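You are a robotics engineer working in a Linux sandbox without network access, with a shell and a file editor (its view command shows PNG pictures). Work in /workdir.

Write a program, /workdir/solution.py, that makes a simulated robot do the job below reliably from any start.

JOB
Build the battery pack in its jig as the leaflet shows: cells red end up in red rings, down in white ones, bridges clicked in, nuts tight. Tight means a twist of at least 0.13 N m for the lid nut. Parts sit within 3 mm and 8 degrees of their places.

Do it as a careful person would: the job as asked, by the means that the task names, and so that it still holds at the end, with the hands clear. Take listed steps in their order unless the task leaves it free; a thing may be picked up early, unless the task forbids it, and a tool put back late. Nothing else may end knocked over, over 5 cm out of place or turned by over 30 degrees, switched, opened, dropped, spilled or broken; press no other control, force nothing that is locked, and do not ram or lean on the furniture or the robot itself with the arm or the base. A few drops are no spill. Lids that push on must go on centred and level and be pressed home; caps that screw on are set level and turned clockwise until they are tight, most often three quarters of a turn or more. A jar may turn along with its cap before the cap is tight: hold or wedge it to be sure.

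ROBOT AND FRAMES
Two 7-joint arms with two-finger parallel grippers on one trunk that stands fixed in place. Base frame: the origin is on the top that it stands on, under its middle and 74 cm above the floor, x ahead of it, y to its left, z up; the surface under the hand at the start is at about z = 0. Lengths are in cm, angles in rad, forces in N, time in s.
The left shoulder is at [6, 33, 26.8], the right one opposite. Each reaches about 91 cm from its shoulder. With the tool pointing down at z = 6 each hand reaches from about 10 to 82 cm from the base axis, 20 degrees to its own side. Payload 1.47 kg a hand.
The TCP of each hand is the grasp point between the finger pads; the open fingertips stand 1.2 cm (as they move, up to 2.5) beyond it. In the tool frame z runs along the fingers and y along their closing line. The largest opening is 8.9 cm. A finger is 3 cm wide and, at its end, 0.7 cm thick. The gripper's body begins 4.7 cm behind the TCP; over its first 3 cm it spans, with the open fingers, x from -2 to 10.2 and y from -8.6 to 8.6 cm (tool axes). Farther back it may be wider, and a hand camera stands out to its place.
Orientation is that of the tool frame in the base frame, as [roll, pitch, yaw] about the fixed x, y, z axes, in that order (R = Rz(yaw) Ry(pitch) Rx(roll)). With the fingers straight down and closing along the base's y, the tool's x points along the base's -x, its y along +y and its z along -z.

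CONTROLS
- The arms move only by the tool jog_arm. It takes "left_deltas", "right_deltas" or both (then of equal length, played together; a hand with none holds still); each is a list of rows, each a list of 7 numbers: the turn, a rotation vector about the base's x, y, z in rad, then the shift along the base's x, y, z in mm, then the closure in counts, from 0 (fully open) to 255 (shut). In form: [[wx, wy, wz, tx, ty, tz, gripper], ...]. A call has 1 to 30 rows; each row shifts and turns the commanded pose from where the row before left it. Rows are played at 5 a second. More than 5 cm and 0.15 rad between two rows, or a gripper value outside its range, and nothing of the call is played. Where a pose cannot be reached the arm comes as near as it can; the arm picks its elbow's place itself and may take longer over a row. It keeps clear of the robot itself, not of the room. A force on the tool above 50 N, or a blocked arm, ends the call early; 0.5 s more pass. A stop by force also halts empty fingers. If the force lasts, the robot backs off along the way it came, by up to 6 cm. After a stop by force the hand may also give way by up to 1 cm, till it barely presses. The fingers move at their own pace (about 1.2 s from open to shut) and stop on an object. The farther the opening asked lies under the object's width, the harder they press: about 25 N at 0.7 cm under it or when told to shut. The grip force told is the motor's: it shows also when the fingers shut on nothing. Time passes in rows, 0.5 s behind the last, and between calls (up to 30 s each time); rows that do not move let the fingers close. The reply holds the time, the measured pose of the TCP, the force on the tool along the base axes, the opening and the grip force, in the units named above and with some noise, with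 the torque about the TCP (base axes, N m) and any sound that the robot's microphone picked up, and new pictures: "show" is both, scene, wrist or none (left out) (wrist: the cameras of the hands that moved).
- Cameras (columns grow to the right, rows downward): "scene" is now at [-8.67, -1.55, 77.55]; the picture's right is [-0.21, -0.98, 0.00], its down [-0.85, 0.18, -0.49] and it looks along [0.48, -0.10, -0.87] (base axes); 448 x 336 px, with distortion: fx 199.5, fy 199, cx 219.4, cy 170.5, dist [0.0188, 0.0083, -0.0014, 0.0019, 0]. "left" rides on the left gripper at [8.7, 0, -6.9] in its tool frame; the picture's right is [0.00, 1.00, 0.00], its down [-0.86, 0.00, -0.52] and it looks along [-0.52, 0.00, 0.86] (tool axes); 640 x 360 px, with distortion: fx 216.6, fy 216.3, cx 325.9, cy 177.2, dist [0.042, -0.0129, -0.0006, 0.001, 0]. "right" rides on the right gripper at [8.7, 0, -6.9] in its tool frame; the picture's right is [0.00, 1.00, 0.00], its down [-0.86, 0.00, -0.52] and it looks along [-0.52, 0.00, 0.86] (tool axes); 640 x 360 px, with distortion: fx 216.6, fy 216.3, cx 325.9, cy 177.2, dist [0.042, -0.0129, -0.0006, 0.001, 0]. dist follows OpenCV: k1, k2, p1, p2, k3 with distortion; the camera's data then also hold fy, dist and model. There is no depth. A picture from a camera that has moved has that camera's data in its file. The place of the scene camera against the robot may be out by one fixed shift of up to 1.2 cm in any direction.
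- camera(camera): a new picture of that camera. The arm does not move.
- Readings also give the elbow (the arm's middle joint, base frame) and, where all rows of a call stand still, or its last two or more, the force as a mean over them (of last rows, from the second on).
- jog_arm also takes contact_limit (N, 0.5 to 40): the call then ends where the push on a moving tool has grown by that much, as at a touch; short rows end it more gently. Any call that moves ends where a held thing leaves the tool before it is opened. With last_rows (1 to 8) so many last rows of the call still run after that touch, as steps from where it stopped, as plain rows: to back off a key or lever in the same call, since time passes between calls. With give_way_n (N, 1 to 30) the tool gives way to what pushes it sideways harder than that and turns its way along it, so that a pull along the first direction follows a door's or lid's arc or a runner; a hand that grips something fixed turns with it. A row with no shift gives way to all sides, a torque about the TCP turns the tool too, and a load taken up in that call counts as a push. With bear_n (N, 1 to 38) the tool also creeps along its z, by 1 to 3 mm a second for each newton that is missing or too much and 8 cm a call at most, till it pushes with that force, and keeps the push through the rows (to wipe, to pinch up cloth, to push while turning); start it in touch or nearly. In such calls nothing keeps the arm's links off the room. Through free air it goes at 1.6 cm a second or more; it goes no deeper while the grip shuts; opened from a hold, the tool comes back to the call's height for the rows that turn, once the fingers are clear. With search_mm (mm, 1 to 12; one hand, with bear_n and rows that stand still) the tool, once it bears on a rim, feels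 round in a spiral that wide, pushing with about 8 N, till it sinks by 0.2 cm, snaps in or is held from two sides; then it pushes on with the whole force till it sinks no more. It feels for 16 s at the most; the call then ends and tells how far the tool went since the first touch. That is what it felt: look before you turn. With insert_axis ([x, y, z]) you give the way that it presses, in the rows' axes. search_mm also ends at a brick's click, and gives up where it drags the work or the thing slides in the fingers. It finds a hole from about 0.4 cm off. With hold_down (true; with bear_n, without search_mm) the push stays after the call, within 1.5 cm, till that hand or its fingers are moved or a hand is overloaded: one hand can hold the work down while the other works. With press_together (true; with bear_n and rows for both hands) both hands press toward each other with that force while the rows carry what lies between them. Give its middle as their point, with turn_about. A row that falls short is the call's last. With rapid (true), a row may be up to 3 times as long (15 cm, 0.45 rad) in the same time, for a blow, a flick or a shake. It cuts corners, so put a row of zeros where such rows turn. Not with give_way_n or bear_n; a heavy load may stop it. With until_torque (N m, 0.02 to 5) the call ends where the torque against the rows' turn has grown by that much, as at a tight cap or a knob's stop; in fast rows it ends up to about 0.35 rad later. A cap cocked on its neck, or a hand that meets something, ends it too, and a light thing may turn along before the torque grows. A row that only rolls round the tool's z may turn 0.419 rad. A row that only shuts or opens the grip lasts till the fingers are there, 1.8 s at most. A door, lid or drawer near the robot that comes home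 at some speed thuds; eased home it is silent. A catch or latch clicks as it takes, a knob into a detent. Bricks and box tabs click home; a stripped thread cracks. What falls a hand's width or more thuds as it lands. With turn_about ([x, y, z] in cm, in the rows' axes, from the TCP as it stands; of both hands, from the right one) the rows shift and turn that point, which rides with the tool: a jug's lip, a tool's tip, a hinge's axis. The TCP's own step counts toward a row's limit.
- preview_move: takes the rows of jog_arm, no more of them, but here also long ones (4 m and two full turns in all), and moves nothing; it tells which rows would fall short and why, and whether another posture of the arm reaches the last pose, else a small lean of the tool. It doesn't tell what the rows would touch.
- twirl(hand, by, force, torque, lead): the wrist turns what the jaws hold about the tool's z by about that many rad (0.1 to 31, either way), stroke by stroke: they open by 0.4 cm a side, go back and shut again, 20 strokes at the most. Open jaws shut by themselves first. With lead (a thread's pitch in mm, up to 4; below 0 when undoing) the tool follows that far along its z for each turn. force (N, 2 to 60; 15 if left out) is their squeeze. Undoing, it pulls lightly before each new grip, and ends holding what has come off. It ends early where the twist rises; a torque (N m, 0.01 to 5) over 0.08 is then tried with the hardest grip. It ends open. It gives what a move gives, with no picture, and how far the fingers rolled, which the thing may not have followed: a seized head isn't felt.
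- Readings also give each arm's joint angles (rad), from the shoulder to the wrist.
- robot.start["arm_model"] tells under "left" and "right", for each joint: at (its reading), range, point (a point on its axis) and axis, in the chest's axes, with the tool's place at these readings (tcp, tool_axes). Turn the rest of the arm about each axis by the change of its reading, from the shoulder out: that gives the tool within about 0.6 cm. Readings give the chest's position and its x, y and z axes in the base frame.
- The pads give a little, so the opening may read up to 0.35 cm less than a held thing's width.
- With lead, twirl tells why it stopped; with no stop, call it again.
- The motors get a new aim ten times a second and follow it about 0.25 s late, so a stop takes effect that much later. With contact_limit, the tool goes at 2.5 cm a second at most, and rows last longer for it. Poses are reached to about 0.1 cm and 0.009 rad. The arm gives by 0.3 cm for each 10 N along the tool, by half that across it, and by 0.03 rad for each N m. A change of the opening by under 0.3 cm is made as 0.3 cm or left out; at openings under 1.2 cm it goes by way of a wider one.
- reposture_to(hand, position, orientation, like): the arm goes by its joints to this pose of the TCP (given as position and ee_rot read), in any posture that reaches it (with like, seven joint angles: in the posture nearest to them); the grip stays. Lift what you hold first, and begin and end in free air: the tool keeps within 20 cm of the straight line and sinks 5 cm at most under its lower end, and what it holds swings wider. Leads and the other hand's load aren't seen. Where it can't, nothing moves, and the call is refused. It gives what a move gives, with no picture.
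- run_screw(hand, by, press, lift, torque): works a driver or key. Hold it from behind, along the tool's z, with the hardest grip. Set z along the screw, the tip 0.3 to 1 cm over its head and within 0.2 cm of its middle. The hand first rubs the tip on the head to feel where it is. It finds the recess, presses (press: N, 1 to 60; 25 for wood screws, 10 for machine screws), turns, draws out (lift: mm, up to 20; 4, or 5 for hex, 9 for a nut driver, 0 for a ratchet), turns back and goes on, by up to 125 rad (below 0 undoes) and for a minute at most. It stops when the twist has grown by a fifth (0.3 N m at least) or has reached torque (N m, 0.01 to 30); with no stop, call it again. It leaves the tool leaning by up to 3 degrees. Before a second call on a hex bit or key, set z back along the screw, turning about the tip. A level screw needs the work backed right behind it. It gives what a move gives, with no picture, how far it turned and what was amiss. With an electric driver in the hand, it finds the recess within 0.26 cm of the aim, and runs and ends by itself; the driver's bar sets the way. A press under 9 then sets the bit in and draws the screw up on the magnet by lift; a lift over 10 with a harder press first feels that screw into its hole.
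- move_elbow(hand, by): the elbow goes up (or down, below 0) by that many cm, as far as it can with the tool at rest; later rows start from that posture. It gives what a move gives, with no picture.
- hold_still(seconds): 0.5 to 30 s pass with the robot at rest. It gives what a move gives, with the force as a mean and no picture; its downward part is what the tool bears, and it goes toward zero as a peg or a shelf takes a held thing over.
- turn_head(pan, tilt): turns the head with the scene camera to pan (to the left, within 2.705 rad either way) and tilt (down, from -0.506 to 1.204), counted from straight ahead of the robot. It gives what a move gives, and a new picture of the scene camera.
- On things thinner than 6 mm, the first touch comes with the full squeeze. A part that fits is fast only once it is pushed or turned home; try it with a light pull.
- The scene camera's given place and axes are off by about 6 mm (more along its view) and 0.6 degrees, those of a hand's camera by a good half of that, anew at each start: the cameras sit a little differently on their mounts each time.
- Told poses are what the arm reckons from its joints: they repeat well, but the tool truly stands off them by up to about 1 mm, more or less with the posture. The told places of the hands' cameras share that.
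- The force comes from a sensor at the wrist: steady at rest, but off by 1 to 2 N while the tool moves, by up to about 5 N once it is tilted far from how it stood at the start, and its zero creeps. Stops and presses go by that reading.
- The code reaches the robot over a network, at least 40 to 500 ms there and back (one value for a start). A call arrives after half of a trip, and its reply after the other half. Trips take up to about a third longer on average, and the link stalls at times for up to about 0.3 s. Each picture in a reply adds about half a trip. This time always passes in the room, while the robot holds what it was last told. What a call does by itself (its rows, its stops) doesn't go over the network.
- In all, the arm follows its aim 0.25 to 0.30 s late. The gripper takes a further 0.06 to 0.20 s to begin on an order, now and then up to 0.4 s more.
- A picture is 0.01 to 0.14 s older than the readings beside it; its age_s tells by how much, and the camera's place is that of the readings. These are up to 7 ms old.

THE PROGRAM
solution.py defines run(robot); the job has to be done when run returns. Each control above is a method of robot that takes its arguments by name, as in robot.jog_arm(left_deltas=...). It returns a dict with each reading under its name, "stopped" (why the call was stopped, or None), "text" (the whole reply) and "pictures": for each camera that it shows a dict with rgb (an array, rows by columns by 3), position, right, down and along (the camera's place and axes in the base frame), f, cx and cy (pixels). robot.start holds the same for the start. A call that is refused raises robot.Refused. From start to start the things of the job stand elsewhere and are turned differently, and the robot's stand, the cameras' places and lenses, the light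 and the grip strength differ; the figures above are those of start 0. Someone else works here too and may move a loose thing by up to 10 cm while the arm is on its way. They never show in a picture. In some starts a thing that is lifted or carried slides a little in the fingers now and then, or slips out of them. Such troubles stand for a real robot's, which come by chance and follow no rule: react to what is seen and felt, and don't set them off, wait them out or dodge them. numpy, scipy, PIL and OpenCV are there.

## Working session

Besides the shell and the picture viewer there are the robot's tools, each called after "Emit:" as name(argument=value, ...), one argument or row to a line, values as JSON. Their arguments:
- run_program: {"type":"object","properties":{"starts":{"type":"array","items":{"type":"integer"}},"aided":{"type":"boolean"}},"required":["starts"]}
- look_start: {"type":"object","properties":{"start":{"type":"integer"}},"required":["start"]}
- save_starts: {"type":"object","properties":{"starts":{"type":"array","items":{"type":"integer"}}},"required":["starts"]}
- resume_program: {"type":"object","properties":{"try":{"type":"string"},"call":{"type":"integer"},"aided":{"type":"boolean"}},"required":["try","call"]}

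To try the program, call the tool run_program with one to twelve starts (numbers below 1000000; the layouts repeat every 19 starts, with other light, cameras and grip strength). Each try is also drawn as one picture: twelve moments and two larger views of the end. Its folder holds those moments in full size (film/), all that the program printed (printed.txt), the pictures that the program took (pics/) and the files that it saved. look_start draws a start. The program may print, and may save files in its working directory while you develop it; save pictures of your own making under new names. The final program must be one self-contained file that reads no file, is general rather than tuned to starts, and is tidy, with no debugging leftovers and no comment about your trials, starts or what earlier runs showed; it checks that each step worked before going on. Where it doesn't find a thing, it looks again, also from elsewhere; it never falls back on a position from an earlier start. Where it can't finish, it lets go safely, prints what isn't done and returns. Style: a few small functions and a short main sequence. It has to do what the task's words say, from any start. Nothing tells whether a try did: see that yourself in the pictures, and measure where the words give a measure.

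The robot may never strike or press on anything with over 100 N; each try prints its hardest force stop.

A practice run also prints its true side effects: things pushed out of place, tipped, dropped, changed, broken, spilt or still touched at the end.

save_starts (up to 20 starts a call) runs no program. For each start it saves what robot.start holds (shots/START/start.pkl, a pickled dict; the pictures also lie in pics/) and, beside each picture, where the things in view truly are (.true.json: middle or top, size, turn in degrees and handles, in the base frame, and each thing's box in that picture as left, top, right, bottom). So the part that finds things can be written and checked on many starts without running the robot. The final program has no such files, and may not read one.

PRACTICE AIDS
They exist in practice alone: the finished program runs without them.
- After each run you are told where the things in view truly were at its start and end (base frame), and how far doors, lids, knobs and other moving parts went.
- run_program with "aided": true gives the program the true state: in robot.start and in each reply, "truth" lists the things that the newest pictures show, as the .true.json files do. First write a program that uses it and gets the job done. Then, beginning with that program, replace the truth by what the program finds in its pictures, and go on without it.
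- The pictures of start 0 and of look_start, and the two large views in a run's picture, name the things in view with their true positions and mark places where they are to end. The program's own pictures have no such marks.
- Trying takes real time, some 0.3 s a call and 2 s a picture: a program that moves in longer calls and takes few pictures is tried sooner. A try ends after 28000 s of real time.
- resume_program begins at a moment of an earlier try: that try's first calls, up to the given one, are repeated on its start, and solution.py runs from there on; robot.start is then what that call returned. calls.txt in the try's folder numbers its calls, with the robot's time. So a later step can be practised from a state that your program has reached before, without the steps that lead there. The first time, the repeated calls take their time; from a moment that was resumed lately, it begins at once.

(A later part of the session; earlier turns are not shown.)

```bash
cd /workdir && cat src/50_bench.py src/60_finding.py
```

```text
# ---------------------------------------------------------------- the bench, and moving and looking over it

class Bench:
    """The arms and what is known of the table: the jig, the pack with what is built into it, and what lies loose."""

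    def __init__(self, robot):
        readings = dict(robot.start)
        self.arms = left, right = [Arm(robot, side, readings) for side in ("left", "right")]
        left.other, right.other = right, left
        self.jig = self.pack = shift((28, 0, PLATE)) @ spin(-np.pi / 2)     # where to look first
        self.stack = None
        self.built, self.parts = [], []

    def ground(self, points):
        """Height of the table under points, with room kept round the leaflet, the bag and the walls."""
        along, ahead, _ = np.moveaxis(apply(inv(self.jig), points), -1, 0)
        height = np.where((abs(along) < 30) & (abs(ahead) < 12), PLATE, 0.0)
        for _, x, y, half_x, half_y, _, _, high in STANDS:
            height = np.where((abs(along - x) < half_x) & (abs(ahead - y) < half_y), PLATE + high, height)
        height = np.where((abs(along) < 33) & (ahead > 16.5), np.minimum((ahead - 14.5) * 1.4, 28), height)
        height = np.where((along > 38) & (abs(ahead - 4) < 14), 13, height)
        return np.where((along > 63) | (ahead > 38), 40, height)

    def surroundings(self, arm, others=None):
        """Balls that an arm has to keep off: the mast, the wall to the right and the other arm, as in a posture."""
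        balls = arm.other.chain.balls(arm.other.joints if others is None else others)[0]
        return np.vstack([MAST, [*apply(self.jig, (1059, 0, 30)), 1000], balls])

    def bodies(self, without=None):
        fixed = [(JIG, self.jig), (self.stack, self.pack)] if self.stack else []
        return fixed + [(part.kind.shape, part.frame) for part in self.parts if part is not without]

    def obstacles(self, without=None):
        return np.vstack([apply(frame, shape.skin(0.3)) for shape, frame in self.bodies(without)])

    def loose(self, kind):
        return [part for part in self.parts if part.kind is kind]

    def missing(self, kind):
        return kind.count - self.built.count(kind) - len(self.loose(kind))


def check(stopped):
    if stopped:
        raise Trouble(stopped)


def aloft(bench, arm, frame, extra=0.0):
    """The pose raised until the hand and its load clear everything on the table."""
    points = apply(frame, arm.hull())
    return raised(frame, max((np.maximum(bench.ground(points) + 3, CRUISE) + extra - points[:, 2]).max(), 0))


def route(bench, arm, goal):
    """Poses up, across and over the goal, the posture there, and whether the arm follows them with ease."""
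    start, end = aloft(bench, arm, arm.tool), aloft(bench, arm, goal)
    first = arm.chain.solve(start[None], arm.joints, 10, easing=0.5)[0][0]
    (last,), (reached,) = arm.chain.postures(end[None])
    if not reached:
        raise Trouble("a pose is out of reach")
    between = arm.chain.tools(np.linspace(first, last, int(abs(last - first).max() / 0.28) + 2))[1:-1]
    frames = [start, *(aloft(bench, arm, frame) for frame in between), end]
    postures = [arm.joints]
    for frame in (*frames, goal):
        postures.append(arm.chain.solve(frame[None], postures[-1], 4)[0])
    others = bench.surroundings(arm)
    strains = arm.chain.strain(np.vstack(postures[2:]), others)
    best = arm.chain.strain(arm.chain.postures(goal[None])[0], others)[0]
    return frames, last, np.isfinite(strains).all() and strains[-1] < best + 2


def travel(bench, arm, goal, **options):
    """Takes the tool up, over everything and down to the goal."""
    frames, posture, easy = route(bench, arm, goal)
    if not easy:
        check(arm.glide(aloft(bench, arm, frames[0], 5)))
        check(arm.reposture(aloft(bench, arm, frames[-1], 5), posture))
        frames = frames[-1:]
    check(arm.glide(frames[0], *frames, frames[-1], goal, **options))
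    distance, turn = offset(arm.tool, goal)
    if distance > 0.7 or turn > 0.07:
        raise Trouble("the arm fell short of a pose")


def park(bench, arm):
    if not arm.parked:
        travel(bench, arm, arm.chain.tools(arm.rest)[0])
        arm.parked = True


def strains(bench, arm, tools):
    """How awkward it is for the arm to reach each tool pose with the other one parked, and the wrist's angles."""
    joints, reached = arm.chain.postures(tools)
    return np.where(reached, arm.chain.strain(joints, bench.surroundings(arm, arm.other.rest)), np.inf), joints[:, 6]


def vantage(bench, arm, target, distance, yaw):
    """The cost of an easy tool pose that views the target from about that distance and side, and the pose."""
    choices = list(itertools.product((0, -0.4, 0.4, -0.8, 0.8, -1.6, 1.6), (0.15, -0.1, 0.4, -0.35, 0.6)))
    frames = []
    for swing, tilt in choices:
        turn = rot(Z * (yaw + swing)) @ DOWN @ rot(Y * tilt)
        frames.append(aloft(bench, arm, pose(turn, target - turn @ (EYE + distance * GAZE))))
    costs = strains(bench, arm, np.array(frames))[0] + abs(np.array(choices) - [0, 0.15]) @ [4, 4]
    return costs.min(), frames[costs.argmin()]


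def picture(bench, arm):
    """The view of the arm's camera, from the last reply if that has one."""
    pictures = arm.readings["pictures"]
    if arm.side not in pictures:
        pictures = arm.call("camera", camera=arm.side)["pictures"]
    view = View(pictures[arm.side], arm.mount, arm.grey)
    view.hand = [(arm.hand, arm.tool)]
    view.scene = bench.bodies()
    view.balance(apply(bench.jig, np.mgrid[-29:30, -11:12, 0:1].reshape(3, -1).T))
    arm.grey = view.grey
    return view


def look(bench, arms, target, distance, yaw):
    """A view of the target by whichever of the arms gets one more easily."""
    (cost, frame), arm = min(((vantage(bench, arm, target, distance, yaw), arm) for arm in arms),
                             key=lambda choice: choice[0][0] + 3 * choice[1].parked)
    if np.isinf(cost):
        raise Trouble("there is no view of a place")
    park(bench, arm.other)
    arm.aim_width(OPEN)
    travel(bench, arm, frame, show="wrist")
    return picture(bench, arm)


# ---------------------------------------------------------------- finding things

GRAIN = 0.25                     # of the maps in which colours are sought
SURE = 0.3                       # the least merit of a fit that counts


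def stencil(solids, yaw):
    """A filter that answers to the outline of some solids from above, at a turn."""
    dims = np.array([solid[1:6] for solid in solids])
    reach = int((norm(abs(dims[:, :2]) + dims[:, 2:4]).max() + 1) / GRAIN)
    spots = np.mgrid[-reach:reach + 1, -reach:reach + 1].transpose(1, 2, 0) * GRAIN @ rot(Z * yaw)[:2, :2]
    beyond = np.min([beyond_outline(spots[..., 0] - x, spots[..., 1] - y, *size) for x, y, *size in dims], 0)
    inside, round_it = beyond < 0, (beyond > 0.3) & (beyond < 1)
    return (inside / inside.sum() - 0.7 * round_it / round_it.sum()).astype("f4")


def guesses(bench, views, kind, count, middle, reach):
    """Rough poses at which the views show a kind's colours, for each way it can lie."""
    spots = np.mgrid[-reach[0]:reach[0]:GRAIN, -reach[1]:reach[1]:GRAIN, 0:1][..., 0].transpose(1, 2, 0)
    spots += middle
    ground = bench.ground(spots)
    spots[..., 2] = cv2.dilate(np.where(ground < 2, ground, 0), np.ones([int(1.3 * kind.shape.high[0] / GRAIN)] * 2))
    layers = {colour: [view.unexplained(colour) for view in views] for colour in kind.keys}

    @functools.cache
    def heat(colour, height):
        total = sum(cv2.remap(layer, view.project(spots + Z * height).astype("f4"), None, cv2.INTER_LINEAR)
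                    for view, layer in zip(views, layers[colour]))
        return total[..., 0] / (total[..., 1] + 0.3) * (ground < 2)

    found = []
    for rest in kind.rests:
        keys = [[solid for solid in kind.shape.placed(rest) if solid[0] == colour] for colour in kind.keys]
        heats = [heat(colour, round(max(high - 0.2, low) if high - low < 2.5 else (low + high) / 2, 1))
                 for (colour, *_, low, high), *_ in keys]
        half_x, half_y = keys[0][0][3:5]
        yaws = np.arange(12 if abs(half_x - half_y) > 0.1 else 1) * np.pi / 12
        scores = np.array([np.mean([cv2.filter2D(layer, -1, stencil(key, yaw)) for key, layer in zip(keys, heats)], 0)
                           for yaw in yaws])
        for _ in range(count):
            turn, row, column = np.unravel_index(scores.argmax(), scores.shape)
            found.append((scores.max(), shift(spots[row, column]) @ spin(yaws[turn]) @ rest))
            scores[:, norm(spots - spots[row, column]) < 0.5 + max(half_x, half_y) * 0.6] = 0
    return [frame for score, frame in found if score > 0.15]


def find_pack(bench, view):
    """Finds the lower holder by its rings, which are all bright in red light. Tells whether it did."""
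    holder = lower_holder(["unknown"] * 6)
    spots = np.mgrid[-4:4.1:0.2, -3:3.1:0.2].transpose(1, 2, 0)
    radii = norm(spots[:, :, None] - POCKETS).min(2)
    pattern = (np.exp(-((radii - 1.12) / 0.25) ** 2) + 0.4 * (radii < 0.45)).astype("f4")
    spots = np.mgrid[-30:30:0.2, -20:20:0.2, RING_TOP:2][..., 0].transpose(1, 2, 0)
    matches = []
    for yaw in np.arange(-0.6, 0.61, 0.1):
        frame = bench.pack @ spin(yaw)
        scores = cv2.matchTemplate(view.colour_at(view.project(apply(frame, spots)))[..., 0], pattern,
                                   cv2.TM_CCOEFF_NORMED)
        row, column = np.unravel_index(scores.argmax(), scores.shape)
        matches.append((scores.max(), frame @ shift(spots[row + 20, column + 15] * [1, 1, 0])))
    score, frame = max(matches, key=lambda match: match[0])
    if score > 0.3:
        bench.jig = bench.pack = fit(holder, [view], frame, (0.3, 0.3, 0, 0, 0, 0.1), (3, 2))[0]
    return score > 0.3


def ring_colours(views, pack):
    """The colour of each pocket's ring."""
    rings = apply(pack, [circle(24) * 1.12 + [x, y, RING_TOP] for x, y in POCKETS])
    redness = np.median([tone(view.colour_at(view.project(rings)))[..., 0] for view in views], (0, 2))
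    return ["red" if value > 0.27 else "white" for value in redness]


def calibrate(bench, arm, views):
    """Finds how the camera sits on the hand, and the pack's exact pose, from views all round. Tells if it did."""
    def place(numbers):
        mount = arm.mount @ pose(rot(numbers[3:6]), numbers[:3])
        return bench.pack @ shift([*numbers[6:8], 0]) @ spin(numbers[8]), [view.told @ mount for view in views]

    for view in views:
        view.scene = []
    for solids, reaches in (((), (10, 5)), (bench.stack.solids, (3, 2, 2))):
        shape = Shape(PLATE_TOP, *solids, ground="mat")
        numbers, support = adjust(shape, views, place, [0.4] * 3 + [0.006] * 3 + [0.5, 0.5, 0.03], reaches)
        bench.jig = bench.pack = place(numbers)[0]
        arm.mount = arm.mount @ pose(rot(numbers[3:6]), numbers[:3])
    return support > 0.5


def best_views(views, shape, frame, count=3):
    """The few views that show most of a posed shape, from as near as can be."""
    points = apply(frame, shape.skin(1.0))
    worth = [view.sees(points, 0).mean() / norm(view.camera[:3, 3] - frame[:3, 3]) for view in views]
    return [views[index] for index in np.argsort(worth)[::-1][:count] if worth[index] > 0.005]


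def settled(bench, kind, frame):
    """The pose in which a part comes to rest if it is laid level where it is, the nearest way up."""
    turn, middle = frame[:3, :3], apply(frame, kind.shape.middle)
    ups = [rest[2, :3] for rest in kind.rests] + [unit(turn[2] * [1, 1, 0])] * (kind is CELLS)
    up = turn @ max(ups, key=lambda up: up @ turn[2])
    turn = rot(unit(np.cross(up, Z)) * angle(up, Z)) @ turn
    points = kind.shape.skin(0.2) - kind.shape.middle
    points = points[points @ turn[2] < max(0, (points @ turn[2]).min() + 0.9)]
    for step in (0.1, 0.03, 0.01):
        tips = Rotation.from_rotvec(np.vstack([0 * Z, circle(12) * step])).as_matrix()
        for _ in range(8):
            offsets = points @ (tips @ turn).swapaxes(1, 2)
            heights = (bench.ground(offsets + middle) - offsets[..., 2]).max(1) + 0.02 * step * (np.arange(13) > 0)
            turn, middle[2] = tips[heights.argmin()] @ turn, heights.min()
            if not heights.argmin():
                break
    return pose(turn, middle - turn @ kind.shape.middle)


def examine(bench, views, kind, frame, reach):
    """Fits a part within reach pixels of a pose, at rest on the table if it may be. Gives a merit and its pose."""
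    views, support = best_views(views, kind.shape, frame), 0.0
    for reaches in ((reach, reach // 2 + 1), (2, 2)) * bool(views):
        frame, support = fit(kind.shape, views, settled(bench, kind, frame), (0.6, 0.6, 0, 0, 0, 0.25), reaches)
    merit = support * colouring(kind.shape, views, frame)
    if merit < 0.08:
        return merit, frame
    free, support = fit(kind.shape, views, frame, (0.4, 0.4, 0.4, 0.25, 0.25, 0.2), (reach, reach // 2 + 1, 3, 2))
    free_merit = support * colouring(kind.shape, views, free)
    return (merit, frame) if merit > free_merit - 0.15 else (free_merit, free)


def adopt(bench, views, kind, starts):
    """Adds to the bench the missing parts of a kind that the views show near the given poses."""
    for view in views:
        view.scene = bench.bodies()
    fitted = [examine(bench, views, kind, frame, 6) for frame in starts]
    for merit, frame in sorted(fitted, key=lambda result: -result[0]):
        core = apply(frame, kind.shape.middles[:1])
        apart = all(shape.distance(apply(inv(other), core)) > 0.1 for shape, other in bench.bodies()[1:])
        if bench.missing(kind) and merit > SURE and apart:
            bench.parts.append(Part(kind, frame))


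def spot(bench, views):
    """Adds to the bench all the missing parts that the views show."""
    if bench.missing(CELLS):
        adopt(bench, views, CELLS, [bench.jig @ shift([*cup, 0]) @ rest for cup in CUPS for rest in CELLS.rests[:2]])
    for kind in KINDS:
        if bench.missing(kind):
            for view in views:
                view.scene = bench.bodies()
            count = bench.missing(kind) + (kind is NUTS)
            adopt(bench, views, kind, guesses(bench, views, kind, count, apply(bench.jig, (0, -9, 0)), (28, 50)))


def search(bench, kinds, first=()):
    """Looks at the given places and then all over the table, until no part of these kinds is missing."""
    places = [(-20, -14, np.pi), (-26, 3, 0), (0, -20, np.pi), (0, 7, 0), (26, 3, 0), (20, -14, np.pi), (-42, -6, 0)]
    tour = [(place, 30, yaw) for place in first for yaw in (0, np.pi)]
    views = []
    for target, distance, yaw in tour + [(apply(bench.jig, (x, y, 0)), 30, yaw) for x, y, yaw in places]:
        if any(map(bench.missing, kinds)):
            try:
                views.append(look(bench, bench.arms, target, distance, yaw))
            except Trouble:
                continue
            spot(bench, views[-3:])


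def survey(bench):
    """Finds the pack, calibrates both hand cameras on it and finds the parts. Gives the rings' colours."""
    for step in ((0, 0, 0), (-14, 0, 0), (14, 0, 0), (0, 10, 0)):
        view = look(bench, bench.arms[1:], apply(bench.jig, step), 40, 0)
        if find_pack(bench, view):
            break
    else:
        raise Trouble("the lower holder was not found")
    bench.stack, views = lower_holder(ring_colours([view], bench.pack)), []
    for arm in bench.arms[::-1]:
        side = arm.outward
        for distance in (27, 33):
            own = [look(bench, [arm], apply(bench.jig, (side * x, y, 0)), distance, side * yaw)
                   for x, y, yaw in ((-8, 0, 0), (-2, -7, np.pi / 2), (-8, -2, np.pi))]
            if calibrate(bench, arm, own):
                break
        views += own
    colours = ring_colours(views, bench.pack)
    bench.stack = lower_holder(colours)
    spot(bench, views)
    search(bench, KINDS)
    return colours
```

```bash
cd /workdir && cat src/70_planning.py src/80_handling.py src/90_building.py
```

```text
# ---------------------------------------------------------------- choosing grasps

WIDE, NARROW = 1.1, 0.5          # by how much the fingers open round a part to take it, and to let it go

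Move = collections.namedtuple("Move", "cost arm part turn grasp goal")


def crowding(bench, tool, width, play, obstacles):
    """The cost of how near the hand comes to the table and the obstacles: inf where it would touch."""
    tips = np.mgrid[-1.5:1.6:0.5, -1:2:2, 1:2].reshape(3, -1).T * [1, (width + play) / 2 + 0.7, tip_reach(width)]
    points = apply(tool, np.vstack([gripper(width).corners, tips]))
    room = (points[:, 2] - bench.ground(points)).min()
    if room > 0.12:
        near = apply(inv(tool), obstacles)
        room = min(room, gripper(round(width + play, 1)).distance(near[(near[:, 2] < 3.5) & (norm(near[:, :2]) < 12)]))
    return 2.5 * np.exp(-room / 0.25) if room > 0.12 else np.inf


def leaning(tools):
    """The cost of each tool pose's lean from straight down."""
    return np.where(tools[:, 2, 2] < -0.25, 4 * (1 + tools[:, 2, 2]), np.inf)


def efforts(bench, arms, tools, width, play, obstacles):
    """For each arm and tool pose, the cost of getting there and the wrist's angle."""
    costs, wrists = np.tile(leaning(tools), (len(arms), 1)), np.zeros((len(arms), len(tools)))
    for index in np.flatnonzero(np.isfinite(costs[0])):
        costs[:, index] += crowding(bench, tools[index], width, play, obstacles)
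    free = np.isfinite(costs[0])
    for row, arm in enumerate(arms if free.any() else ()):
        over = np.array([aloft(bench, arm, tool) for tool in tools[free]])
        strain, wrist = (found.reshape(2, -1) for found in strains(bench, arm, np.vstack([tools[free], over])))
        costs[row, free] += strain.mean(0)
        wrists[row, free] = wrist[0]
    return costs, wrists


def plan(bench, parts, goals, grasps):
    """The easiest move that carries one of the parts to one of the goals by one of the grasps, or None."""
    moves = [Move(np.inf, *[None] * 5)]
    obstacles = {part: bench.obstacles(part) for part in parts}
    for grasp, part in itertools.product(grasps, parts):
        starts, ends = part.frame @ part.kind.turns @ grasp.frame, goals @ grasp.frame
        if grasp.cost + leaning(starts).min() + leaning(ends).min() >= moves[-1].cost - 1:
            continue
        takes, before = efforts(bench, bench.arms, starts, grasp.width, WIDE, obstacles[part])
        if np.isfinite(takes).any():
            puts, after = efforts(bench, bench.arms, ends, grasp.width, NARROW, obstacles[part])
            takes += [[arm.parked] + 0.15 * abs(wrists - arm.joints[0, 6]) for arm, wrists in zip(bench.arms, before)]
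            costs = grasp.cost + takes[..., None] + puts[:, None] + 0.2 * abs(before[..., None] - after[:, None])
            side, turn, goal = np.unravel_index(costs.argmin(), costs.shape)
            if costs.min() < moves[-1].cost:
                moves.append(Move(costs.min(), bench.arms[side], part, part.kind.turns[turn], grasp, goals[goal]))
    return moves[-1] if len(moves) > 1 else None


def berths(bench, kind, rest, without=None):
    """Poses, turned every way, at a few free and flat places where a part can be set down."""
    radius = norm(apply(rest, kind.shape.corners)[:, :2] - apply(rest, kind.shape.middle)[:2]).max()
    spots = apply(bench.jig, np.mgrid[-27:28:3, -18:10:1.5, 0:1].reshape(3, -1).T)
    heights = bench.ground(spots[:, None] + np.vstack([circle(24) * (radius + 0.6), circle(24) * radius / 2]))
    room = cKDTree(bench.obstacles(without)[:, :2]).query(spots[:, :2])[0]
    worth = np.minimum(room, radius + 7) - 0.12 * norm(spots[:, :2] - [30, 0]) - np.maximum(22 - spots[:, 0], 0)
    worth[(np.ptp(heights, axis=1) > 0) | (room < radius + 0.6)] = -np.inf
    found = []
    for _ in range(3):
        best = worth.argmax()
        place = [*spots[best, :2], heights[best, 0]]
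        found += [shift(place) @ turn @ shift(apply(rest, kind.shape.middle) * [-1, -1, 0]) @ rest
                  for turn in SPINS[::2] if np.isfinite(worth[best])]
        worth[norm(spots - spots[best]) < 9] = -np.inf
    return np.array(found).reshape(-1, 4, 4)


def meeting(bench, giver, given, taken):
    """The cost and the pose of a part at which two hands can hold it in the air by these two grasps."""
    across = unit(given[:3, 2] - taken[:3, 2])
    down = unit(np.cross(np.cross(across, given[:3, 2] + taken[:3, 2] - 0.01 * given[:3, 0]), across))
    basis = np.array([np.cross(across, down), across, down]) * [[giver.outward], [-giver.outward], [-1]]
    frames = np.array([pose(rot(Z * yaw) @ rot(Y * roll) @ basis, (ahead, 0, 27))
                       for yaw in (0, -0.4, 0.4) for roll in np.arange(-3, 3, 0.5) for ahead in (34, 44)])
    costs, postures = 0, []
    for arm, grasp in ((giver, given), (giver.other, taken)):
        joints, reached = arm.chain.postures(frames @ grasp)
        costs += np.where(reached, arm.chain.strain(joints, bench.surroundings(arm, arm.other.rest)), np.inf)
        postures.append(arm.chain.balls(joints))
    costs[np.minimum(gaps(postures[0][:, :18], postures[1]), gaps(postures[0], postures[1][:, :18])) < 1] = np.inf
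    return costs.min(), frames[costs.argmin()]


def plan_handover(bench, part, rest):
    """A move that carries a part into the air, and the grasp by which the other hand can set it down so."""
    kind, obstacles, takes, plans = part.kind, bench.obstacles(part), [], []
    for grasp in kind.grasps:
        costs = efforts(bench, bench.arms, part.frame @ kind.turns @ grasp.frame, grasp.width, WIDE, obstacles)[0]
        takes += [Move(grasp.cost + row.min(), arm, part, kind.turns[row.argmin()], grasp, None)
                  for arm, row in zip(bench.arms, costs) if np.isfinite(row.min())]
    upright = [grasp for grasp in kind.grasps if (rest @ grasp.frame)[2, 2] < -0.99 and grasp.cost < 2.5]
    pairs = itertools.product(takes, upright, kind.turns[::max(1, len(kind.turns) // 8)])
    for take, grasp, turn in sorted(pairs, key=lambda pair: pair[0].cost + pair[1].cost):
        between = inv(take.grasp.frame) @ turn @ grasp.frame
        points = apply(between, gripper(round(grasp.width + WIDE, 1)).skin(0.6))
        room = gripper(round(take.grasp.width + NARROW, 1)).distance(points)
        if room > 0.5 and len(plans) < 10:
            cost, frame = meeting(bench, take.arm, take.grasp.frame, turn @ grasp.frame)
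            if np.isfinite(cost):
                plans.append((take._replace(cost=take.cost + grasp.cost + cost + 1 / room, goal=frame),
                              grasp._replace(frame=turn @ grasp.frame)))
    return min(plans, key=lambda choice: choice[0].cost, default=(None, None))


# ---------------------------------------------------------------- taking and setting down

def backed(tool, distance=1.5):
    return tool @ shift(-Z * distance)


def aim(arm, goal):
    """Brings the tool to a pose nearby as exactly as the arm can."""
    for _ in range(3):
        distance, turn = offset(arm.tool, goal)
        if distance > 0.07 or turn > 0.01:
            check(arm.glide(goal))


def refresh(bench, arm, part):
    """Fits a part anew to the hand's picture. Tells whether it still lies about as was thought."""
    view, kind, old = picture(bench, arm), part.kind, part.frame
    view.scene = bench.bodies(part)
    merit, frame = examine(bench, [view], kind, old, 8)
    if merit < 0.7:
        others = [examine(bench, [view], kind, guess, 8) for guess in guesses(bench, [view], kind, 1, part.middle, (5, 5))]
        merit, frame = max([(merit + 0.08, frame), *others], key=lambda result: result[0])
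    if merit < SURE + 0.08:
        bench.parts.remove(part)
        raise Trouble(f"a {kind.name} is not where it was")
    part.frame = frame
    distance, turn = offset(frame, old)
    return distance < 1.2 and turn < 0.2


def grip(arm, kind, frame, width):
    """Shuts the fingers on a part at a pose and makes sure that they hold it."""
    check(arm.set_width(0))
    if abs(arm.width - width) > 0.4:
        arm.set_width(width + WIDE)
        raise Trouble(f"the fingers missed a {kind.name}")
    arm.load = Part(kind, inv(arm.tool) @ frame)


def take(bench, move):
    """Looks closely at the move's part and takes it. Tells whether it did; if not, the move needs a new plan."""
    arm, part, grasp = move.arm, move.part, move.grasp
    park(bench, arm.other)
    arm.aim_width(grasp.width + WIDE)
    travel(bench, arm, raised(backed(part.frame @ move.turn @ grasp.frame), 4.5), show="wrist")
    if not refresh(bench, arm, part):
        return False
    tool = part.frame @ move.turn @ grasp.frame
    if np.isinf(crowding(bench, raised(tool, 0.05), grasp.width, WIDE - 0.2, bench.obstacles(part))):
        return False
    aim(arm, raised(backed(tool), 4.5))
    stopped = arm.glide(backed(tool), tool, pace=0.5, contact_limit=6)
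    bench.parts.remove(part)
    check(stopped)
    grip(arm, part.kind, part.frame @ move.turn, grasp.width)
    check(arm.glide(raised(arm.tool, 2), pace=0.7))
    return True


def inspect(bench, arm):
    """Finds from the hand's picture how its part lies in the fingers. Gives the view."""
    view, kind = picture(bench, arm), arm.load.kind
    frame, support = fit(kind.shape, [view], arm.held, (0.07, 0.15, 0.5, 0.01, 0.03, 0.015), (12, 6, 3, 2), arm.tool[:3, :3])
    if arm.width < 0.6 or support < 0.3:
        raise Trouble(f"a {kind.name} is not in the hand as it was")
    arm.load.frame = inv(arm.tool) @ frame
    view.scene.append((kind.shape, frame))
    return view


def let_go(arm):
    """Opens the fingers a little and draws them off the part."""
    arm.load = None
    check(arm.set_width(arm.width + NARROW))
    check(arm.glide(backed(arm.tool), raised(backed(arm.tool), 5), pace=1.5, show="wrist"))


def set_down(bench, arm, rest):
    """Sets the held part down on a free place, lying that way."""
    kind, grasp = arm.load.kind, inv(arm.load.frame)
    goals = berths(bench, kind, rest)
    costs, wrists = efforts(bench, [arm], goals @ grasp, round(arm.width, 1), NARROW, bench.obstacles())
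    costs += 0.2 * abs(wrists - arm.joints[0, 6])
    if np.isinf(costs.min(initial=np.inf)):
        raise Trouble(f"there is no place to set a {kind.name} down")
    goal = goals[costs.argmin()]
    travel(bench, arm, raised(goal @ grasp, 2))
    arm.glide(raised(goal @ grasp, -0.6), pace=0.15, contact_limit=4)
    bench.parts.append(Part(kind, goal))
    let_go(arm)


def hand_over(bench, move, grasp):
    """Passes the part that the move's arm holds to the other hand."""
    giver, taker = move.arm, move.arm.other
    travel(bench, giver, move.goal @ move.grasp.frame, show="wrist")
    inspect(bench, giver)
    tool = giver.held @ grasp.frame
    taker.aim_width(grasp.width + WIDE)
    travel(bench, taker, backed(tool, 14))
    check(taker.glide(backed(tool, 3), pace=2))
    aim(taker, backed(tool, 3))
    check(taker.glide(tool, pace=0.4, contact_limit=6))
    grip(taker, giver.load.kind, giver.held, grasp.width)
    giver.load = None
    check(giver.set_width(giver.width + NARROW))
    check(giver.glide(backed(giver.tool, 14), pace=1.5))
    park(bench, giver)


def relay(bench, kind, rest):
    """Moves a part of the kind to where it lies free and the right way up."""
    parts = sorted(bench.loose(kind), key=lambda part: angle(part.frame[2, :3], rest[2, :3]))
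    move = plan(bench, parts[:1], berths(bench, kind, rest, parts[0]), kind.grasps)
    grasp = None
    if not move:
        move, grasp = plan_handover(bench, parts[0], rest)
    if not move:
        bench.parts.remove(parts[0])
        raise Trouble(f"there is no way to take a {kind.name}")
    if take(bench, move):
        if grasp:
            hand_over(bench, move, grasp)
        set_down(bench, move.arm.other if grasp else move.arm, rest)


def recover(bench):
    """After a trouble, sets down what a hand still holds and lifts both hands clear."""
    for arm in sorted(bench.arms, key=lambda arm: arm.load is not None):
        if arm.load and arm.width > 0.6:
            up = arm.held[2, :3]
            set_down(bench, arm, max(arm.load.kind.rests, key=lambda rest: rest[2, :3] @ up))
        arm.load = None
        if not arm.parked:
            check(arm.glide(backed(arm.tool), aloft(bench, arm, backed(arm.tool))))


# ---------------------------------------------------------------- building the pack

def line_up(bench, arm, seat):
    """Measures the held part and the pack from one picture, and brings the part right over its seat."""
    kind = arm.load.kind
    over = aloft(bench, arm, bench.pack @ seat @ inv(arm.load.frame))
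    aside = over[:3, 1] * np.sign(over[:3, 1] @ [-1, 0.1, 0]) * 7 * (kind.shape.radius > 5)
    travel(bench, arm, shift(aside) @ over, show="wrist")
    view = inspect(bench, arm)
    view.scene = view.scene[2:]
    pack, support = fit(bench.stack, [view], bench.pack, (0.2, 0.2, 0, 0, 0, 0.01), (5, 3, 2))
    if support > 0.4:
        bench.pack = pack
    tool = bench.pack @ seat @ inv(arm.load.frame)
    check(arm.glide(aloft(bench, arm, tool), raised(tool, kind.rim + 0.8)))
    aim(arm, raised(tool, kind.rim + 0.8))


def above_seat(bench, arm, seat):
    middle = arm.load.kind.shape.middle
    return (apply(arm.held, middle) - apply(bench.pack @ seat, middle))[2]


def lower(bench, arm, seat, force):
    """Lowers the held part until it touches. Gives its height over its seat."""
    stopped = arm.glide(raised(arm.tool, -above_seat(bench, arm, seat) - 0.5), pace=0.2, contact_limit=force)
    if stopped and "force on the tool changed" not in stopped:
        raise Trouble(stopped)
    return above_seat(bench, arm, seat)


def bear(arm, force, **options):
    stopped = arm.play([np.zeros(6)] * 6, bear_n=force, insert_axis=[0, 0, -1], **options)
    if arm.width < 0.6:
        raise Trouble(stopped)


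def slide_home(bench, arm, seat):
    """Lowers a part that needs no force into its seat, feeling for the way if it catches."""
    for _ in range(2):
        if lower(bench, arm, seat, 7) < 0.35:
            return True
        bear(arm, 9, search_mm=4)
    return above_seat(bench, arm, seat) < 0.35


def click_home(bench, arm, seat):
    """Presses a bridge in until it snaps."""
    arm.heard = ""
    lower(bench, arm, seat, 5)
    bear(arm, 20)
    if "snap" not in arm.heard:
        bear(arm, 20, search_mm=3)
    return "snap" in arm.heard


def screw_home(bench, arm, seat):
    """Sets a nut on its rod and turns it until it is tight."""
    if lower(bench, arm, seat, 3) > 0.5:
        bear(arm, 6, search_mm=3)
    start = arm.tool[2, 3]
    for _ in range(4):
        stopped = arm.call("twirl", hand=arm.side, by=31, lead=0.7, torque=0.17)["stopped"]
        if stopped:
            break
    arm.load = None
    if not stopped or "twist" not in stopped or start - arm.tool[2, 3] < 0.15:
        raise Trouble("a nut did not run down its rod")
    return True


def confirm(bench, arm, kind, seat):
    """Makes sure by a picture that a part sits in its seat, and counts it to the pack."""
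    view, place = picture(bench, arm), bench.pack @ seat
    frame, support = fit(kind.shape, [view], place, (0.15, 0.15, 0.15, 0.02, 0.02, 0.03), (5, 3, 2))
    if support * colouring(kind.shape, [view], frame) < SURE or offset(frame, place)[0] > 0.5:
        raise Trouble(f"a {kind.name} does not sit in its place")
    bench.stack = Shape(*bench.stack.solids, *kind.shape.placed(seat))
    bench.built.append(kind)


def attempt(bench, kind, seat):
    """Takes one step toward having a part of the kind in its seat. Tells whether it is there."""
    if not bench.loose(kind):
        search(bench, [kind], [arm.tool[:3, 3] * [1, 1, 0] for arm in bench.arms if not arm.parked])
    if not bench.loose(kind):
        raise Trouble(f"no {kind.name} was found")
    parts = [part for part in bench.loose(kind) if kind is not NUTS or part.frame[2, 2] > 0.998]
    grasps = [grasp for grasp in kind.grasps if grasp.cost < (0.1 if kind is NUTS else 3) and (seat @ grasp.frame)[2, 2] < -0.8]
    move = plan(bench, parts, bench.pack @ seat @ kind.turns, grasps)
    if not move:
        relay(bench, kind, kind.rests[int(seat[2, 2] < 0)])
        return False
    turned = inv(bench.pack) @ move.goal
    if not take(bench, move):
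        return False
    home = {BRIDGES: click_home, NUTS: screw_home}.get(kind, slide_home)
    for _ in range(3):
        line_up(bench, move.arm, turned)
        if home(bench, move.arm, turned):
            let_go(move.arm)
            confirm(bench, move.arm, kind, seat)
            return True
    raise Trouble(f"a {kind.name} did not go into its place")


def fit_part(bench, kind, seat):
    """Gets a part of the kind into its seat, in spite of troubles on the way."""
    for _ in range(8):
        try:
            if attempt(bench, kind, seat):
                return
        except Trouble as trouble:
            print(f"Trying again: {trouble}.")
            recover(bench)
    raise Trouble(f"a {kind.name} could not be fitted")


def seats(colours):
    """Each step of the leaflet: a kind of part and its seat in the pack's frame."""
    cells = [(CELLS, shift([*pocket, 0.4]) @ CELLS.rests[colour != "red"]) for pocket, colour in zip(POCKETS, colours)]
    bridges = [(BRIDGES, shift([x, 0, 6.9]) @ spin(np.pi / 2)) for x, _ in POCKETS[:3]]
    nuts = [(NUTS, shift([x, 0, 10])) for x in ENDS]
    return [*cells, (UPPERS, raised(UP, 5.9)), *bridges, (BOARDS, raised(UP, 8.4)), (LIDS, raised(UP, 8.6)), *nuts]


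def run(robot):
    bench = Bench(robot)
    try:
        for kind, seat in seats(survey(bench)):
            fit_part(bench, kind, seat)
        print("The pack is built.")
    except Trouble as trouble:
        left = [kind.name for kind in KINDS if bench.built.count(kind) < kind.count]
        print(f"Stopped because {trouble}. Not fitted: {', '.join(left)}.")
    for arm in sorted(bench.arms, key=lambda arm: arm.parked):
        park(bench, arm)
```

```bash
cd /workdir && cat src/dev.py lg.sh off.py sim.py t23.py; ls runs | tail -20
```

```text
import pickle, time, traceback
np.set_printoptions(precision=2, suppress=True, linewidth=200)
DEV = dict(bench=None, n=0, skip_nuts=SKIP)
def log(*a):
    b = DEV['bench']
    with open('log.txt', 'a') as f: print(f"{b.arms[0].readings['clock']:6.1f} #{DEV['n']}", *a, file=f)
NAMES = {CELLS: 'pack cell', UPPERS: 'upper cell holder', BRIDGES: 'contact bridge', BOARDS: 'protection board', LIDS: 'pack lid', NUTS: 'lid nut'}
def vs_truth(kind, frame):
    m = apply(frame, kind.shape.middle); T = DEV['bench'].arms[0].readings.get('truth') or []
    T = [t for t in T if t['name'] == NAMES[kind]]; s = f"{kind.name} {m} t{np.degrees(angle(frame[:3,2],Z)):.0f} y{np.degrees(heading(frame[:3,0])):.1f}"
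    if T:
        t = min(T, key=lambda t: norm(m - t['centre'])); s += f" err {m - t['centre']} t{t['tilt']} y{t['yaw']}"
    return s
def wrap(name, after=None, before=None):
    f = globals()[name]
    def g(*a, **k):
        pre = before(*a, **k) if before else None
        try: r = f(*a, **k)
        except Trouble as e:
            log(name, 'TROUBLE', e); raise
        if after: after(r, pre, *a, **k)
        return r
    globals()[name] = g
_call = Arm.call
def call(self, control, **k):
    DEV['n'] += 1; r = _call(self, control, **k); h = [l for l in r['text'].splitlines() if l.startswith('heard') or 'since the first' in l]
    if r.get('stopped') or h or control in ('reposture_to', 'twirl'):
        log('   ', self.side, control, {a: b for a, b in k.items() if a in ('contact_limit', 'bear_n', 'search_mm')}, str(r.get('stopped'))[:70], *h, self.tool[:3, 3], 'F', self.read('ft_force'), 'w', self.width)
    return r
Arm.call = call
_init = Bench.__init__
def init(self, robot): _init(self, robot); DEV['bench'] = self
Bench.__init__ = init
def keep(view, _, bench, arm):
    st = dict(pic=arm.readings['pictures'][arm.side], mount=arm.mount, grey=view.grey, tool=arm.tool, width=arm.width, side=arm.side, jig=bench.jig, pack=bench.pack,
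              stack=bench.stack and bench.stack.solids, parts=[(p.kind.name, p.frame) for p in bench.parts], load=arm.load and (arm.load.kind.name, arm.load.frame), truth=arm.readings.get('truth'))
    st['pic'] = dict(st['pic'], rgb=cv2.imencode('.jpg', st['pic']['rgb'], [1, 97, cv2.IMWRITE_JPEG_SAMPLING_FACTOR, cv2.IMWRITE_JPEG_SAMPLING_FACTOR_444])[1])
    pickle.dump(st, open(f"v{DEV['n']}.pkl", 'wb'))
wrap('picture', keep)
_fit, _col = fit, colouring
def fit(*a, **k):
    r = _fit(*a, **k); DEV['sup'] = DEV.get('sup', [])[-3:] + [round(r[1], 2)]; return r
def colouring(*a, **k):
    DEV['col'] = _col(*a, **k); return DEV['col']
def lean(T): return round(np.degrees(angle(T[:3, 2], -Z)))
def desc(m): return m and f"{m.arm.side} cost {m.cost:.1f} g{m.grasp.cost:.1f} w{m.grasp.width} lean {lean(m.part.frame@m.turn@m.grasp.frame)},{lean(m.goal@m.grasp.frame)} yaw {np.degrees(heading((m.part.frame@m.turn@m.grasp.frame)[:3,0])):.0f},{np.degrees(heading((m.goal@m.grasp.frame)[:3,0])):.0f} from {m.part.middle}"
wrap('calibrate', lambda r, _, b, arm, v: log('calibrate', arm.side, r, b.pack[:2, 3], f'{np.degrees(heading(b.pack[:3,0])):.2f}', arm.mount[:3, 3], np.degrees(rotvec(arm.mount[:3, :3]))))
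wrap('spot', lambda r, old, b, v: [log('spot', len(v), 'missing', [k.name for k in KINDS if b.missing(k)])] + [log('   new', vs_truth(p.kind, p.frame).split(' err')[0]) for p in b.parts if p not in old], lambda b, v: list(b.parts))
wrap('plan', lambda r, *a: log('plan', desc(r)))
wrap('plan_handover', lambda r, *a: log('plan_handover', desc(r[0])))
wrap('refresh', lambda r, old, b, arm, p: log('refresh', r, np.round(offset(old, p.frame), 2), DEV['sup'], vs_truth(p.kind, p.frame)), lambda b, arm, p: p.frame)
wrap('grip', lambda r, _, arm, *a: log('grip', arm.width))
wrap('inspect', lambda r, old, b, arm: log('inspect', (arm.load.frame - old)[:3, 3], np.degrees(rotvec(arm.load.frame[:3, :3] @ old[:3, :3].T)), DEV['sup'][-1], vs_truth(arm.load.kind, arm.held)), lambda b, arm: arm.load.frame)
wrap('line_up', lambda r, old, b, arm, seat: log('line_up pack', b.pack[:2, 3], f'{np.degrees(heading(b.pack[:3,0])):.2f}', DEV['sup'][-1], 'resid', (arm.held - b.pack @ seat)[:2, 3]), lambda b, arm, seat: b.pack)
wrap('lower', lambda r, *a: log(f'lower {r:.2f}'))
wrap('confirm', lambda r, _, b, arm, kind, seat: log('CONFIRMED', DEV['sup'][-1], round(DEV['col'], 2), vs_truth(kind, b.pack @ seat)))
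for name in ('set_down', 'hand_over', 'recover', 'search'): wrap(name, before=lambda *a, name=name: log(name))
wrap('attempt'); wrap('travel')
if DEV['skip_nuts']:
    _seats = seats
    def seats(c): return _seats(c)[:-2]
_run = run
def run(robot):
    t0 = time.time()
    try: _run(robot)
    except Exception: log(traceback.format_exc()); print(traceback.format_exc()[-600:])
    print('real', round(time.time() - t0), 'built', len(DEV['bench'].built))
#!/bin/bash
# lg.sh run [awk-range]
grep -v "   new \| spot " runs/$1/log.txt | sed 's/the force on the tool changed by as m[a-z ]*/TOUCH /; s/stopped in row [0-9]* ([a-z]* hand): //; s/jog_arm //; s/it sank and bears again, or is held from [a-z ]*first touch/SANK/; s/contact_limit/cl/; s/  */ /g' | cut -c1-170
from lib import *
import pickle
np.set_printoptions(precision=3,suppress=True,linewidth=200)
def draw(items,out,cols=4,sc=3,half=70):
    """items: list of (view,[(shape,frame)],label)"""
    ims=[]
    for view,bodies,label in items:
        c=view.project(apply(bodies[0][1],bodies[0][0].middle)); 
        cs=view.project(apply(bodies[0][1],list(itertools.product(*zip(bodies[0][0].low,bodies[0][0].high)))))
        h=float(np.clip(abs(cs-c).max()*1.15,22,170)); S=half*sc/h
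        M=np.array([[-S,0,half*sc+S*c[0]],[0,-S,half*sc+S*c[1]]])
        im=cv2.warpAffine(np.clip(view.rgb[:,:,::-1],0,255).astype('u1'),M,(2*half*sc,2*half*sc),flags=cv2.INTER_CUBIC)
        for shape,frame in bodies:
            for p in visible_edges(shape,view,frame)[1]:
                q=M@np.r_[p,1]; cv2.circle(im,(int(q[0]*16),int(q[1]*16)),12,(0,255,0),-1,cv2.LINE_AA,4)
        cv2.putText(im,str(label),(3,14),0,.5,(0,255,255),1); ims.append(im)
    while len(ims)%cols: ims.append(np.zeros_like(ims[0]))
    cv2.imwrite(out,np.vstack([np.hstack(ims[i:i+cols]) for i in range(0,len(ims),cols)]))
def load(run): return pickle.load(open(f'runs/{run}/shots.pkl','rb'))
def grey_of(view,L):
    g=np.mgrid[-11:11.1:1,-29:29.1:1].reshape(2,-1).T; P=np.c_[g+L,np.full(len(g),.8)]; ok=view.sees(P)
    view.grey=np.ones(3)
    view.grey=np.median(view.colour_at(view.project(P[ok])),0) if ok.sum()>30 else np.full(3,138.)
def tool_of(shot,side=None):
    side=side or shot['cam']; st=shot['st']
    return pose(Rotation.from_euler('xyz',st[side+'_ee_rot']).as_matrix(),st[side+'_position'])
def mkview(shot,x,L):
    v=View(shot['pic'],pose(rot(x[3:6]),x[:3])); v.hand=[(gripper(shot['st'][shot['cam']+'_gripper_width']),tool_of(shot))]; grey_of(v,L); return v
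def dims_report(shape,obs,reach=2):
    """obs: list of (views,frame). Jointly re-fit poses and per-solid dims (linear), print corrections."""
    nS=len(shape.solids); rows=[];rhs=[];w=[];col={}
    for k,(views,frame) in enumerate(obs):
        for v in views:
            P,found,n,merit=match_edges(shape,v,frame,reach)
            if not len(P): continue
            eye=apply(inv(frame),v.camera[:3,3]); AP,AT,own=shape.rims(eye)
            j=[int(np.argmin(norm(AP-p))) for p in P]; own=own[j]; T=AT[j]
            px=v.project(apply(frame,P)); J=np.stack([((v.project(apply(frame,P+1e-3*e))-px)*n).sum(1)/1e-3 for e in np.eye(3)],1)
            for p,t,o,Jr,r,m in zip(P,T,own,J,((found-px)*n).sum(1),merit):
                a=np.zeros(nS*6+6*len(obs)); d=shape.dims[o]; s=np.sign(p[:2]-d[:2]); rad=d[4]==d[2]==d[3]
                a[o*6:o*6+2]=Jr[:2]
                if rad: a[o*6+2]=Jr[:2]@unit(p[:2]-d[:2])
                else: a[o*6+2:o*6+4]=Jr[:2]*s
                if abs(t[2])<.5: a[o*6+(5 if abs(p[2]-d[6])<1e-6 else 4)]=Jr[2]
                a[nS*6+6*k:nS*6+6*k+6]=np.r_[Jr,np.cross(p,Jr)]
                rows.append(a);rhs.append(r);w.append(m)
            for cs,sg in zip(visible_edges(shape,v,frame)[3:],(-1,1)):
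                c=v.colour_at(found+sg*2.2*n)
                for name in set(cs): col.setdefault(name,[]).append(c[cs==name])
    A=np.array(rows);b=np.array(rhs);w=np.array(w);x=np.zeros(A.shape[1]); pr=np.r_[np.tile([.1,.1,.3,.3,.3,.3],nS),np.tile([.3,.3,.02,.003,.003,.02],len(obs))]
    for sc in (1,.7,.5,.5):
        ww=w/(1+((A@x-b)/sc)**2)**2; H=A.T@(ww[:,None]*A)+np.diag(pr**-2.)*.1; x=np.linalg.solve(H,A.T@(ww*b))
    sd=np.sqrt(np.diag(np.linalg.inv(H))*.1)
    for o,s in enumerate(shape.solids):
        d=shape.dims[o][[0,1,2,3,5,6]]+x[o*6:o*6+6]
        print('  ',s[0].ljust(7),' '.join(f'{v:6.2f}' if e<.06 else '   -  ' for v,e in zip(d,sd[o*6:o*6+6])))
    print('   rms',np.median(abs(A@x-b)).round(2),{str(k):np.median(np.vstack(c),0).round(2).tolist() for k,c in col.items() if k!='unknown'})
def draw_matches(items,out,cols=4,S0=300,reach=2):
    ims=[]
    for view,shape,frame,label in items:
        c=view.project(apply(frame,shape.middle)); cs=view.project(apply(frame,list(itertools.product(*zip(shape.low,shape.high)))))
        h=float(np.clip(abs(cs-c).max()*1.1,15,200)); S=S0/2/h; M=np.array([[-S,0,S0/2+S*c[0]],[0,-S,S0/2+S*c[1]]])
        im=cv2.warpAffine(np.clip(view.rgb[:,:,::-1],0,255).astype('u1'),M,(S0,S0),flags=cv2.INTER_CUBIC)
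        P,found,n,merit=match_edges(shape,view,frame,reach)
        for p,f,m in zip(view.project(apply(frame,P)),found,merit):
            q,r=(M@np.r_[p,1]*16).astype(int),(M@np.r_[f,1]*16).astype(int); k=min(m/.3,1); col=(0,int(255*k),int(255*(1-k)))
            cv2.line(im,tuple(q),tuple(r),col,1,cv2.LINE_AA,4); cv2.circle(im,tuple(q),20,col,-1,cv2.LINE_AA,4)
        cv2.putText(im,str(label),(3,14),0,.5,(0,255,255),1); ims.append(im)
    while len(ims)%cols: ims.append(np.zeros_like(ims[0]))
    cv2.imwrite(out,np.vstack([np.hstack(ims[i:i+cols]) for i in range(0,len(ims),cols)]))
"""kinematic stand-in robot for offline dry runs"""
from lib import *
import pickle,re
np.set_printoptions(precision=2,suppress=True,linewidth=200)
def truth(n):
    out=[];cur=None
    for l in open('/workdir/truth_all.txt'):
        if l.startswith('=='): cur=int(l.split()[2]); continue
        if cur==n:
            v=[float(x) for x in re.findall(r'-?\d+\.?\d*',l[17:])]; out.append((l[3:17].strip(),np.array(v[:3]),v[6],v[7],v[8:]))
    return out
class Fake:
    class Refused(Exception): pass
    def __init__(s,n):
        s.start=pickle.load(open(f'/workdir/shots/{n}/start.pkl','rb')); s.rd=dict(s.start); s.t=0; s.log=[]
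        s.A={k:Arm(None,k,s.rd) for k in('left','right')}; s.q={k:a.joints for k,a in s.A.items()}; s.cmd={k:a.chain.tools(s.q[k])[0] for k,a in s.A.items()}; s.worst=0
    def out(s,stopped=None):
        o={}
        for k,a in s.A.items():
            T=a.chain.tools(s.q[k])[0]; o[k+'_position']=T[:3,3]; o[k+'_ee_rot']=Rotation.from_matrix(T[:3,:3]).as_euler('xyz'); o[k+'_joint angles']=s.q[k][0]
        s.rd.update(o); return dict(o,stopped=stopped,clock=s.t,pictures=s.start['pictures'],text='',left_gripper_width=s.rd['left_gripper_width'],right_gripper_width=s.rd['right_gripper_width'])
    def jog_arm(s,left_deltas=None,right_deltas=None,**kw):
        k,rows=('left',left_deltas) if left_deltas else ('right',right_deltas); a=s.A[k]; o=s.A['left' if k=='right' else 'right']
        for r in rows:
            r=np.array(r); assert norm(r[:3])<=.15 and norm(r[3:6])<=50
            s.cmd[k]=pose(rot(r[:3])@s.cmd[k][:3,:3],s.cmd[k][:3,3]+r[3:6]/10); s.q[k]=a.chain.solve(s.cmd[k][None],s.q[k],3)[0]; s.t+=.2
            st=a.chain.strain(s.q[k],np.vstack([MAST,o.balls()]))[0]; s.worst=max(s.worst,st)
        s.rd[k+'_gripper_width']=max(0,OPEN*(1-r[6]/253.3)); s.t+=1; return s.out()
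    def reposture_to(s,hand,position,orientation,like):
        s.q[hand]=np.array(like)[None]; s.cmd[hand]=s.A[hand].chain.tools(s.q[hand])[0]; s.t+=6; s.log.append('REPOST'); return s.out()
    def camera(s,camera): s.t+=1; return s.out()
"""offline planning test on the true layouts"""
from sim import *
import sys,time
KIND={'pack cell':CELLS,'upper cell hol':UPPERS,'contact bridge':BRIDGES,'protection boa':BOARDS,'pack lid':LIDS,'lid nut':NUTS}
def bench_of(n):
    b=Bench(Fake(n)); T=truth(n); L=[t for t in T if t[0].startswith('lower')][0][1]
    b.jig=b.pack=shift([*L[:2],.8])@spin(-np.pi/2); b.stack=lower_holder(['red','white']*3)
    for name,c,yaw,tl,_ in T:
        if name not in KIND: continue
        k=KIND[name]; r=UP if tl<60 else OVER if tl>120 else k.rests[2]
        f=shift(c)@spin(np.radians(yaw+90*(k is BRIDGES or (k is CELLS and tl==90))))@pose(r[:3,:3])@shift(-k.shape.middle)
        if k is NUTS and tl>20: f=shift(c)@pose(rot(Y*np.radians(tl)))@shift(-k.shape.middle)
        else: f=settled(b,k,f)
        b.parts.append(Part(k,f))
    return b
def lean(T): return round(np.degrees(angle(T[:3,2],-Z)))
def desc(m): return f"{m.arm.side[0]}{m.cost:.1f}"+(f"/g{m.grasp.cost:.1f}" if m.grasp.cost else '')+(f"<{lean(m.part.frame@m.turn@m.grasp.frame)},{lean(m.goal@m.grasp.frame)}>" if lean(m.part.frame@m.turn@m.grasp.frame)+lean(m.goal@m.grasp.frame) else '')
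def go(n):
    b=bench_of(n); out=[]; t0=time.time(); b.arms[1].parked=True
    for kind,seat in seats(['red','white']*3):
        for it in range(3):
            parts = [part for part in b.loose(kind) if kind is not NUTS or part.frame[2, 2] > 0.998]
            grasps = [grasp for grasp in kind.grasps if grasp.cost < (0.1 if kind is NUTS else 3) and (seat @ grasp.frame)[2, 2] < -0.8]
            m=plan(b,parts,b.pack@seat@kind.turns,grasps)
            if m:
                out.append(kind.name[:2]+':'+desc(m)); b.parts.remove(m.part); m.arm.parked=False; m.arm.other.parked=True; break
            rest=kind.rests[int(seat[2,2]<0)]; p=sorted(b.loose(kind), key=lambda part: angle(part.frame[2, :3], rest[2, :3]))[0]; B=berths(b,kind,rest,p); t1=time.time()
            m=plan(b,[p],B,kind.grasps)
            if m: out.append(f'[RELAY {kind.name} {p.middle.round()} {desc(m)} to {m.goal[:2,3].round()} {time.time()-t1:.0f}s]'); p.frame=m.goal; continue
            m,g=plan_handover(b,p,rest)
            if m: out.append(f'[HANDOVER {kind.name} {p.middle.round()} {desc(m)} g{g.cost:.1f} {time.time()-t1:.0f}s]'); p.frame=B[0]; continue
            out.append(f'[NONE {kind.name} {p.middle.round()} {len(B)}]'); b.parts.remove(p); break
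        b.stack=Shape(*b.stack.solids,*kind.shape.placed(seat))
    print(n,f'{time.time()-t0:.0f}s',*[o for o in out if len(sys.argv)>1 or not re.fullmatch(r'..:.[0-4]\.\d',o)],flush=True)
if __name__=='__main__':
    from multiprocessing import Pool
    Pool(2).map(go,[int(a) for a in sys.argv[1:]] or range(19),1)
010_start14
011_start21
011_start22
011_start23
012_start24
012_start25
012_start26
012_start28
012_start29
012_start30
012_start33
012_start34
012_start35
012_start36
012_start37
012_start38
013_start39
013_start40
013_start43
013_start52
```

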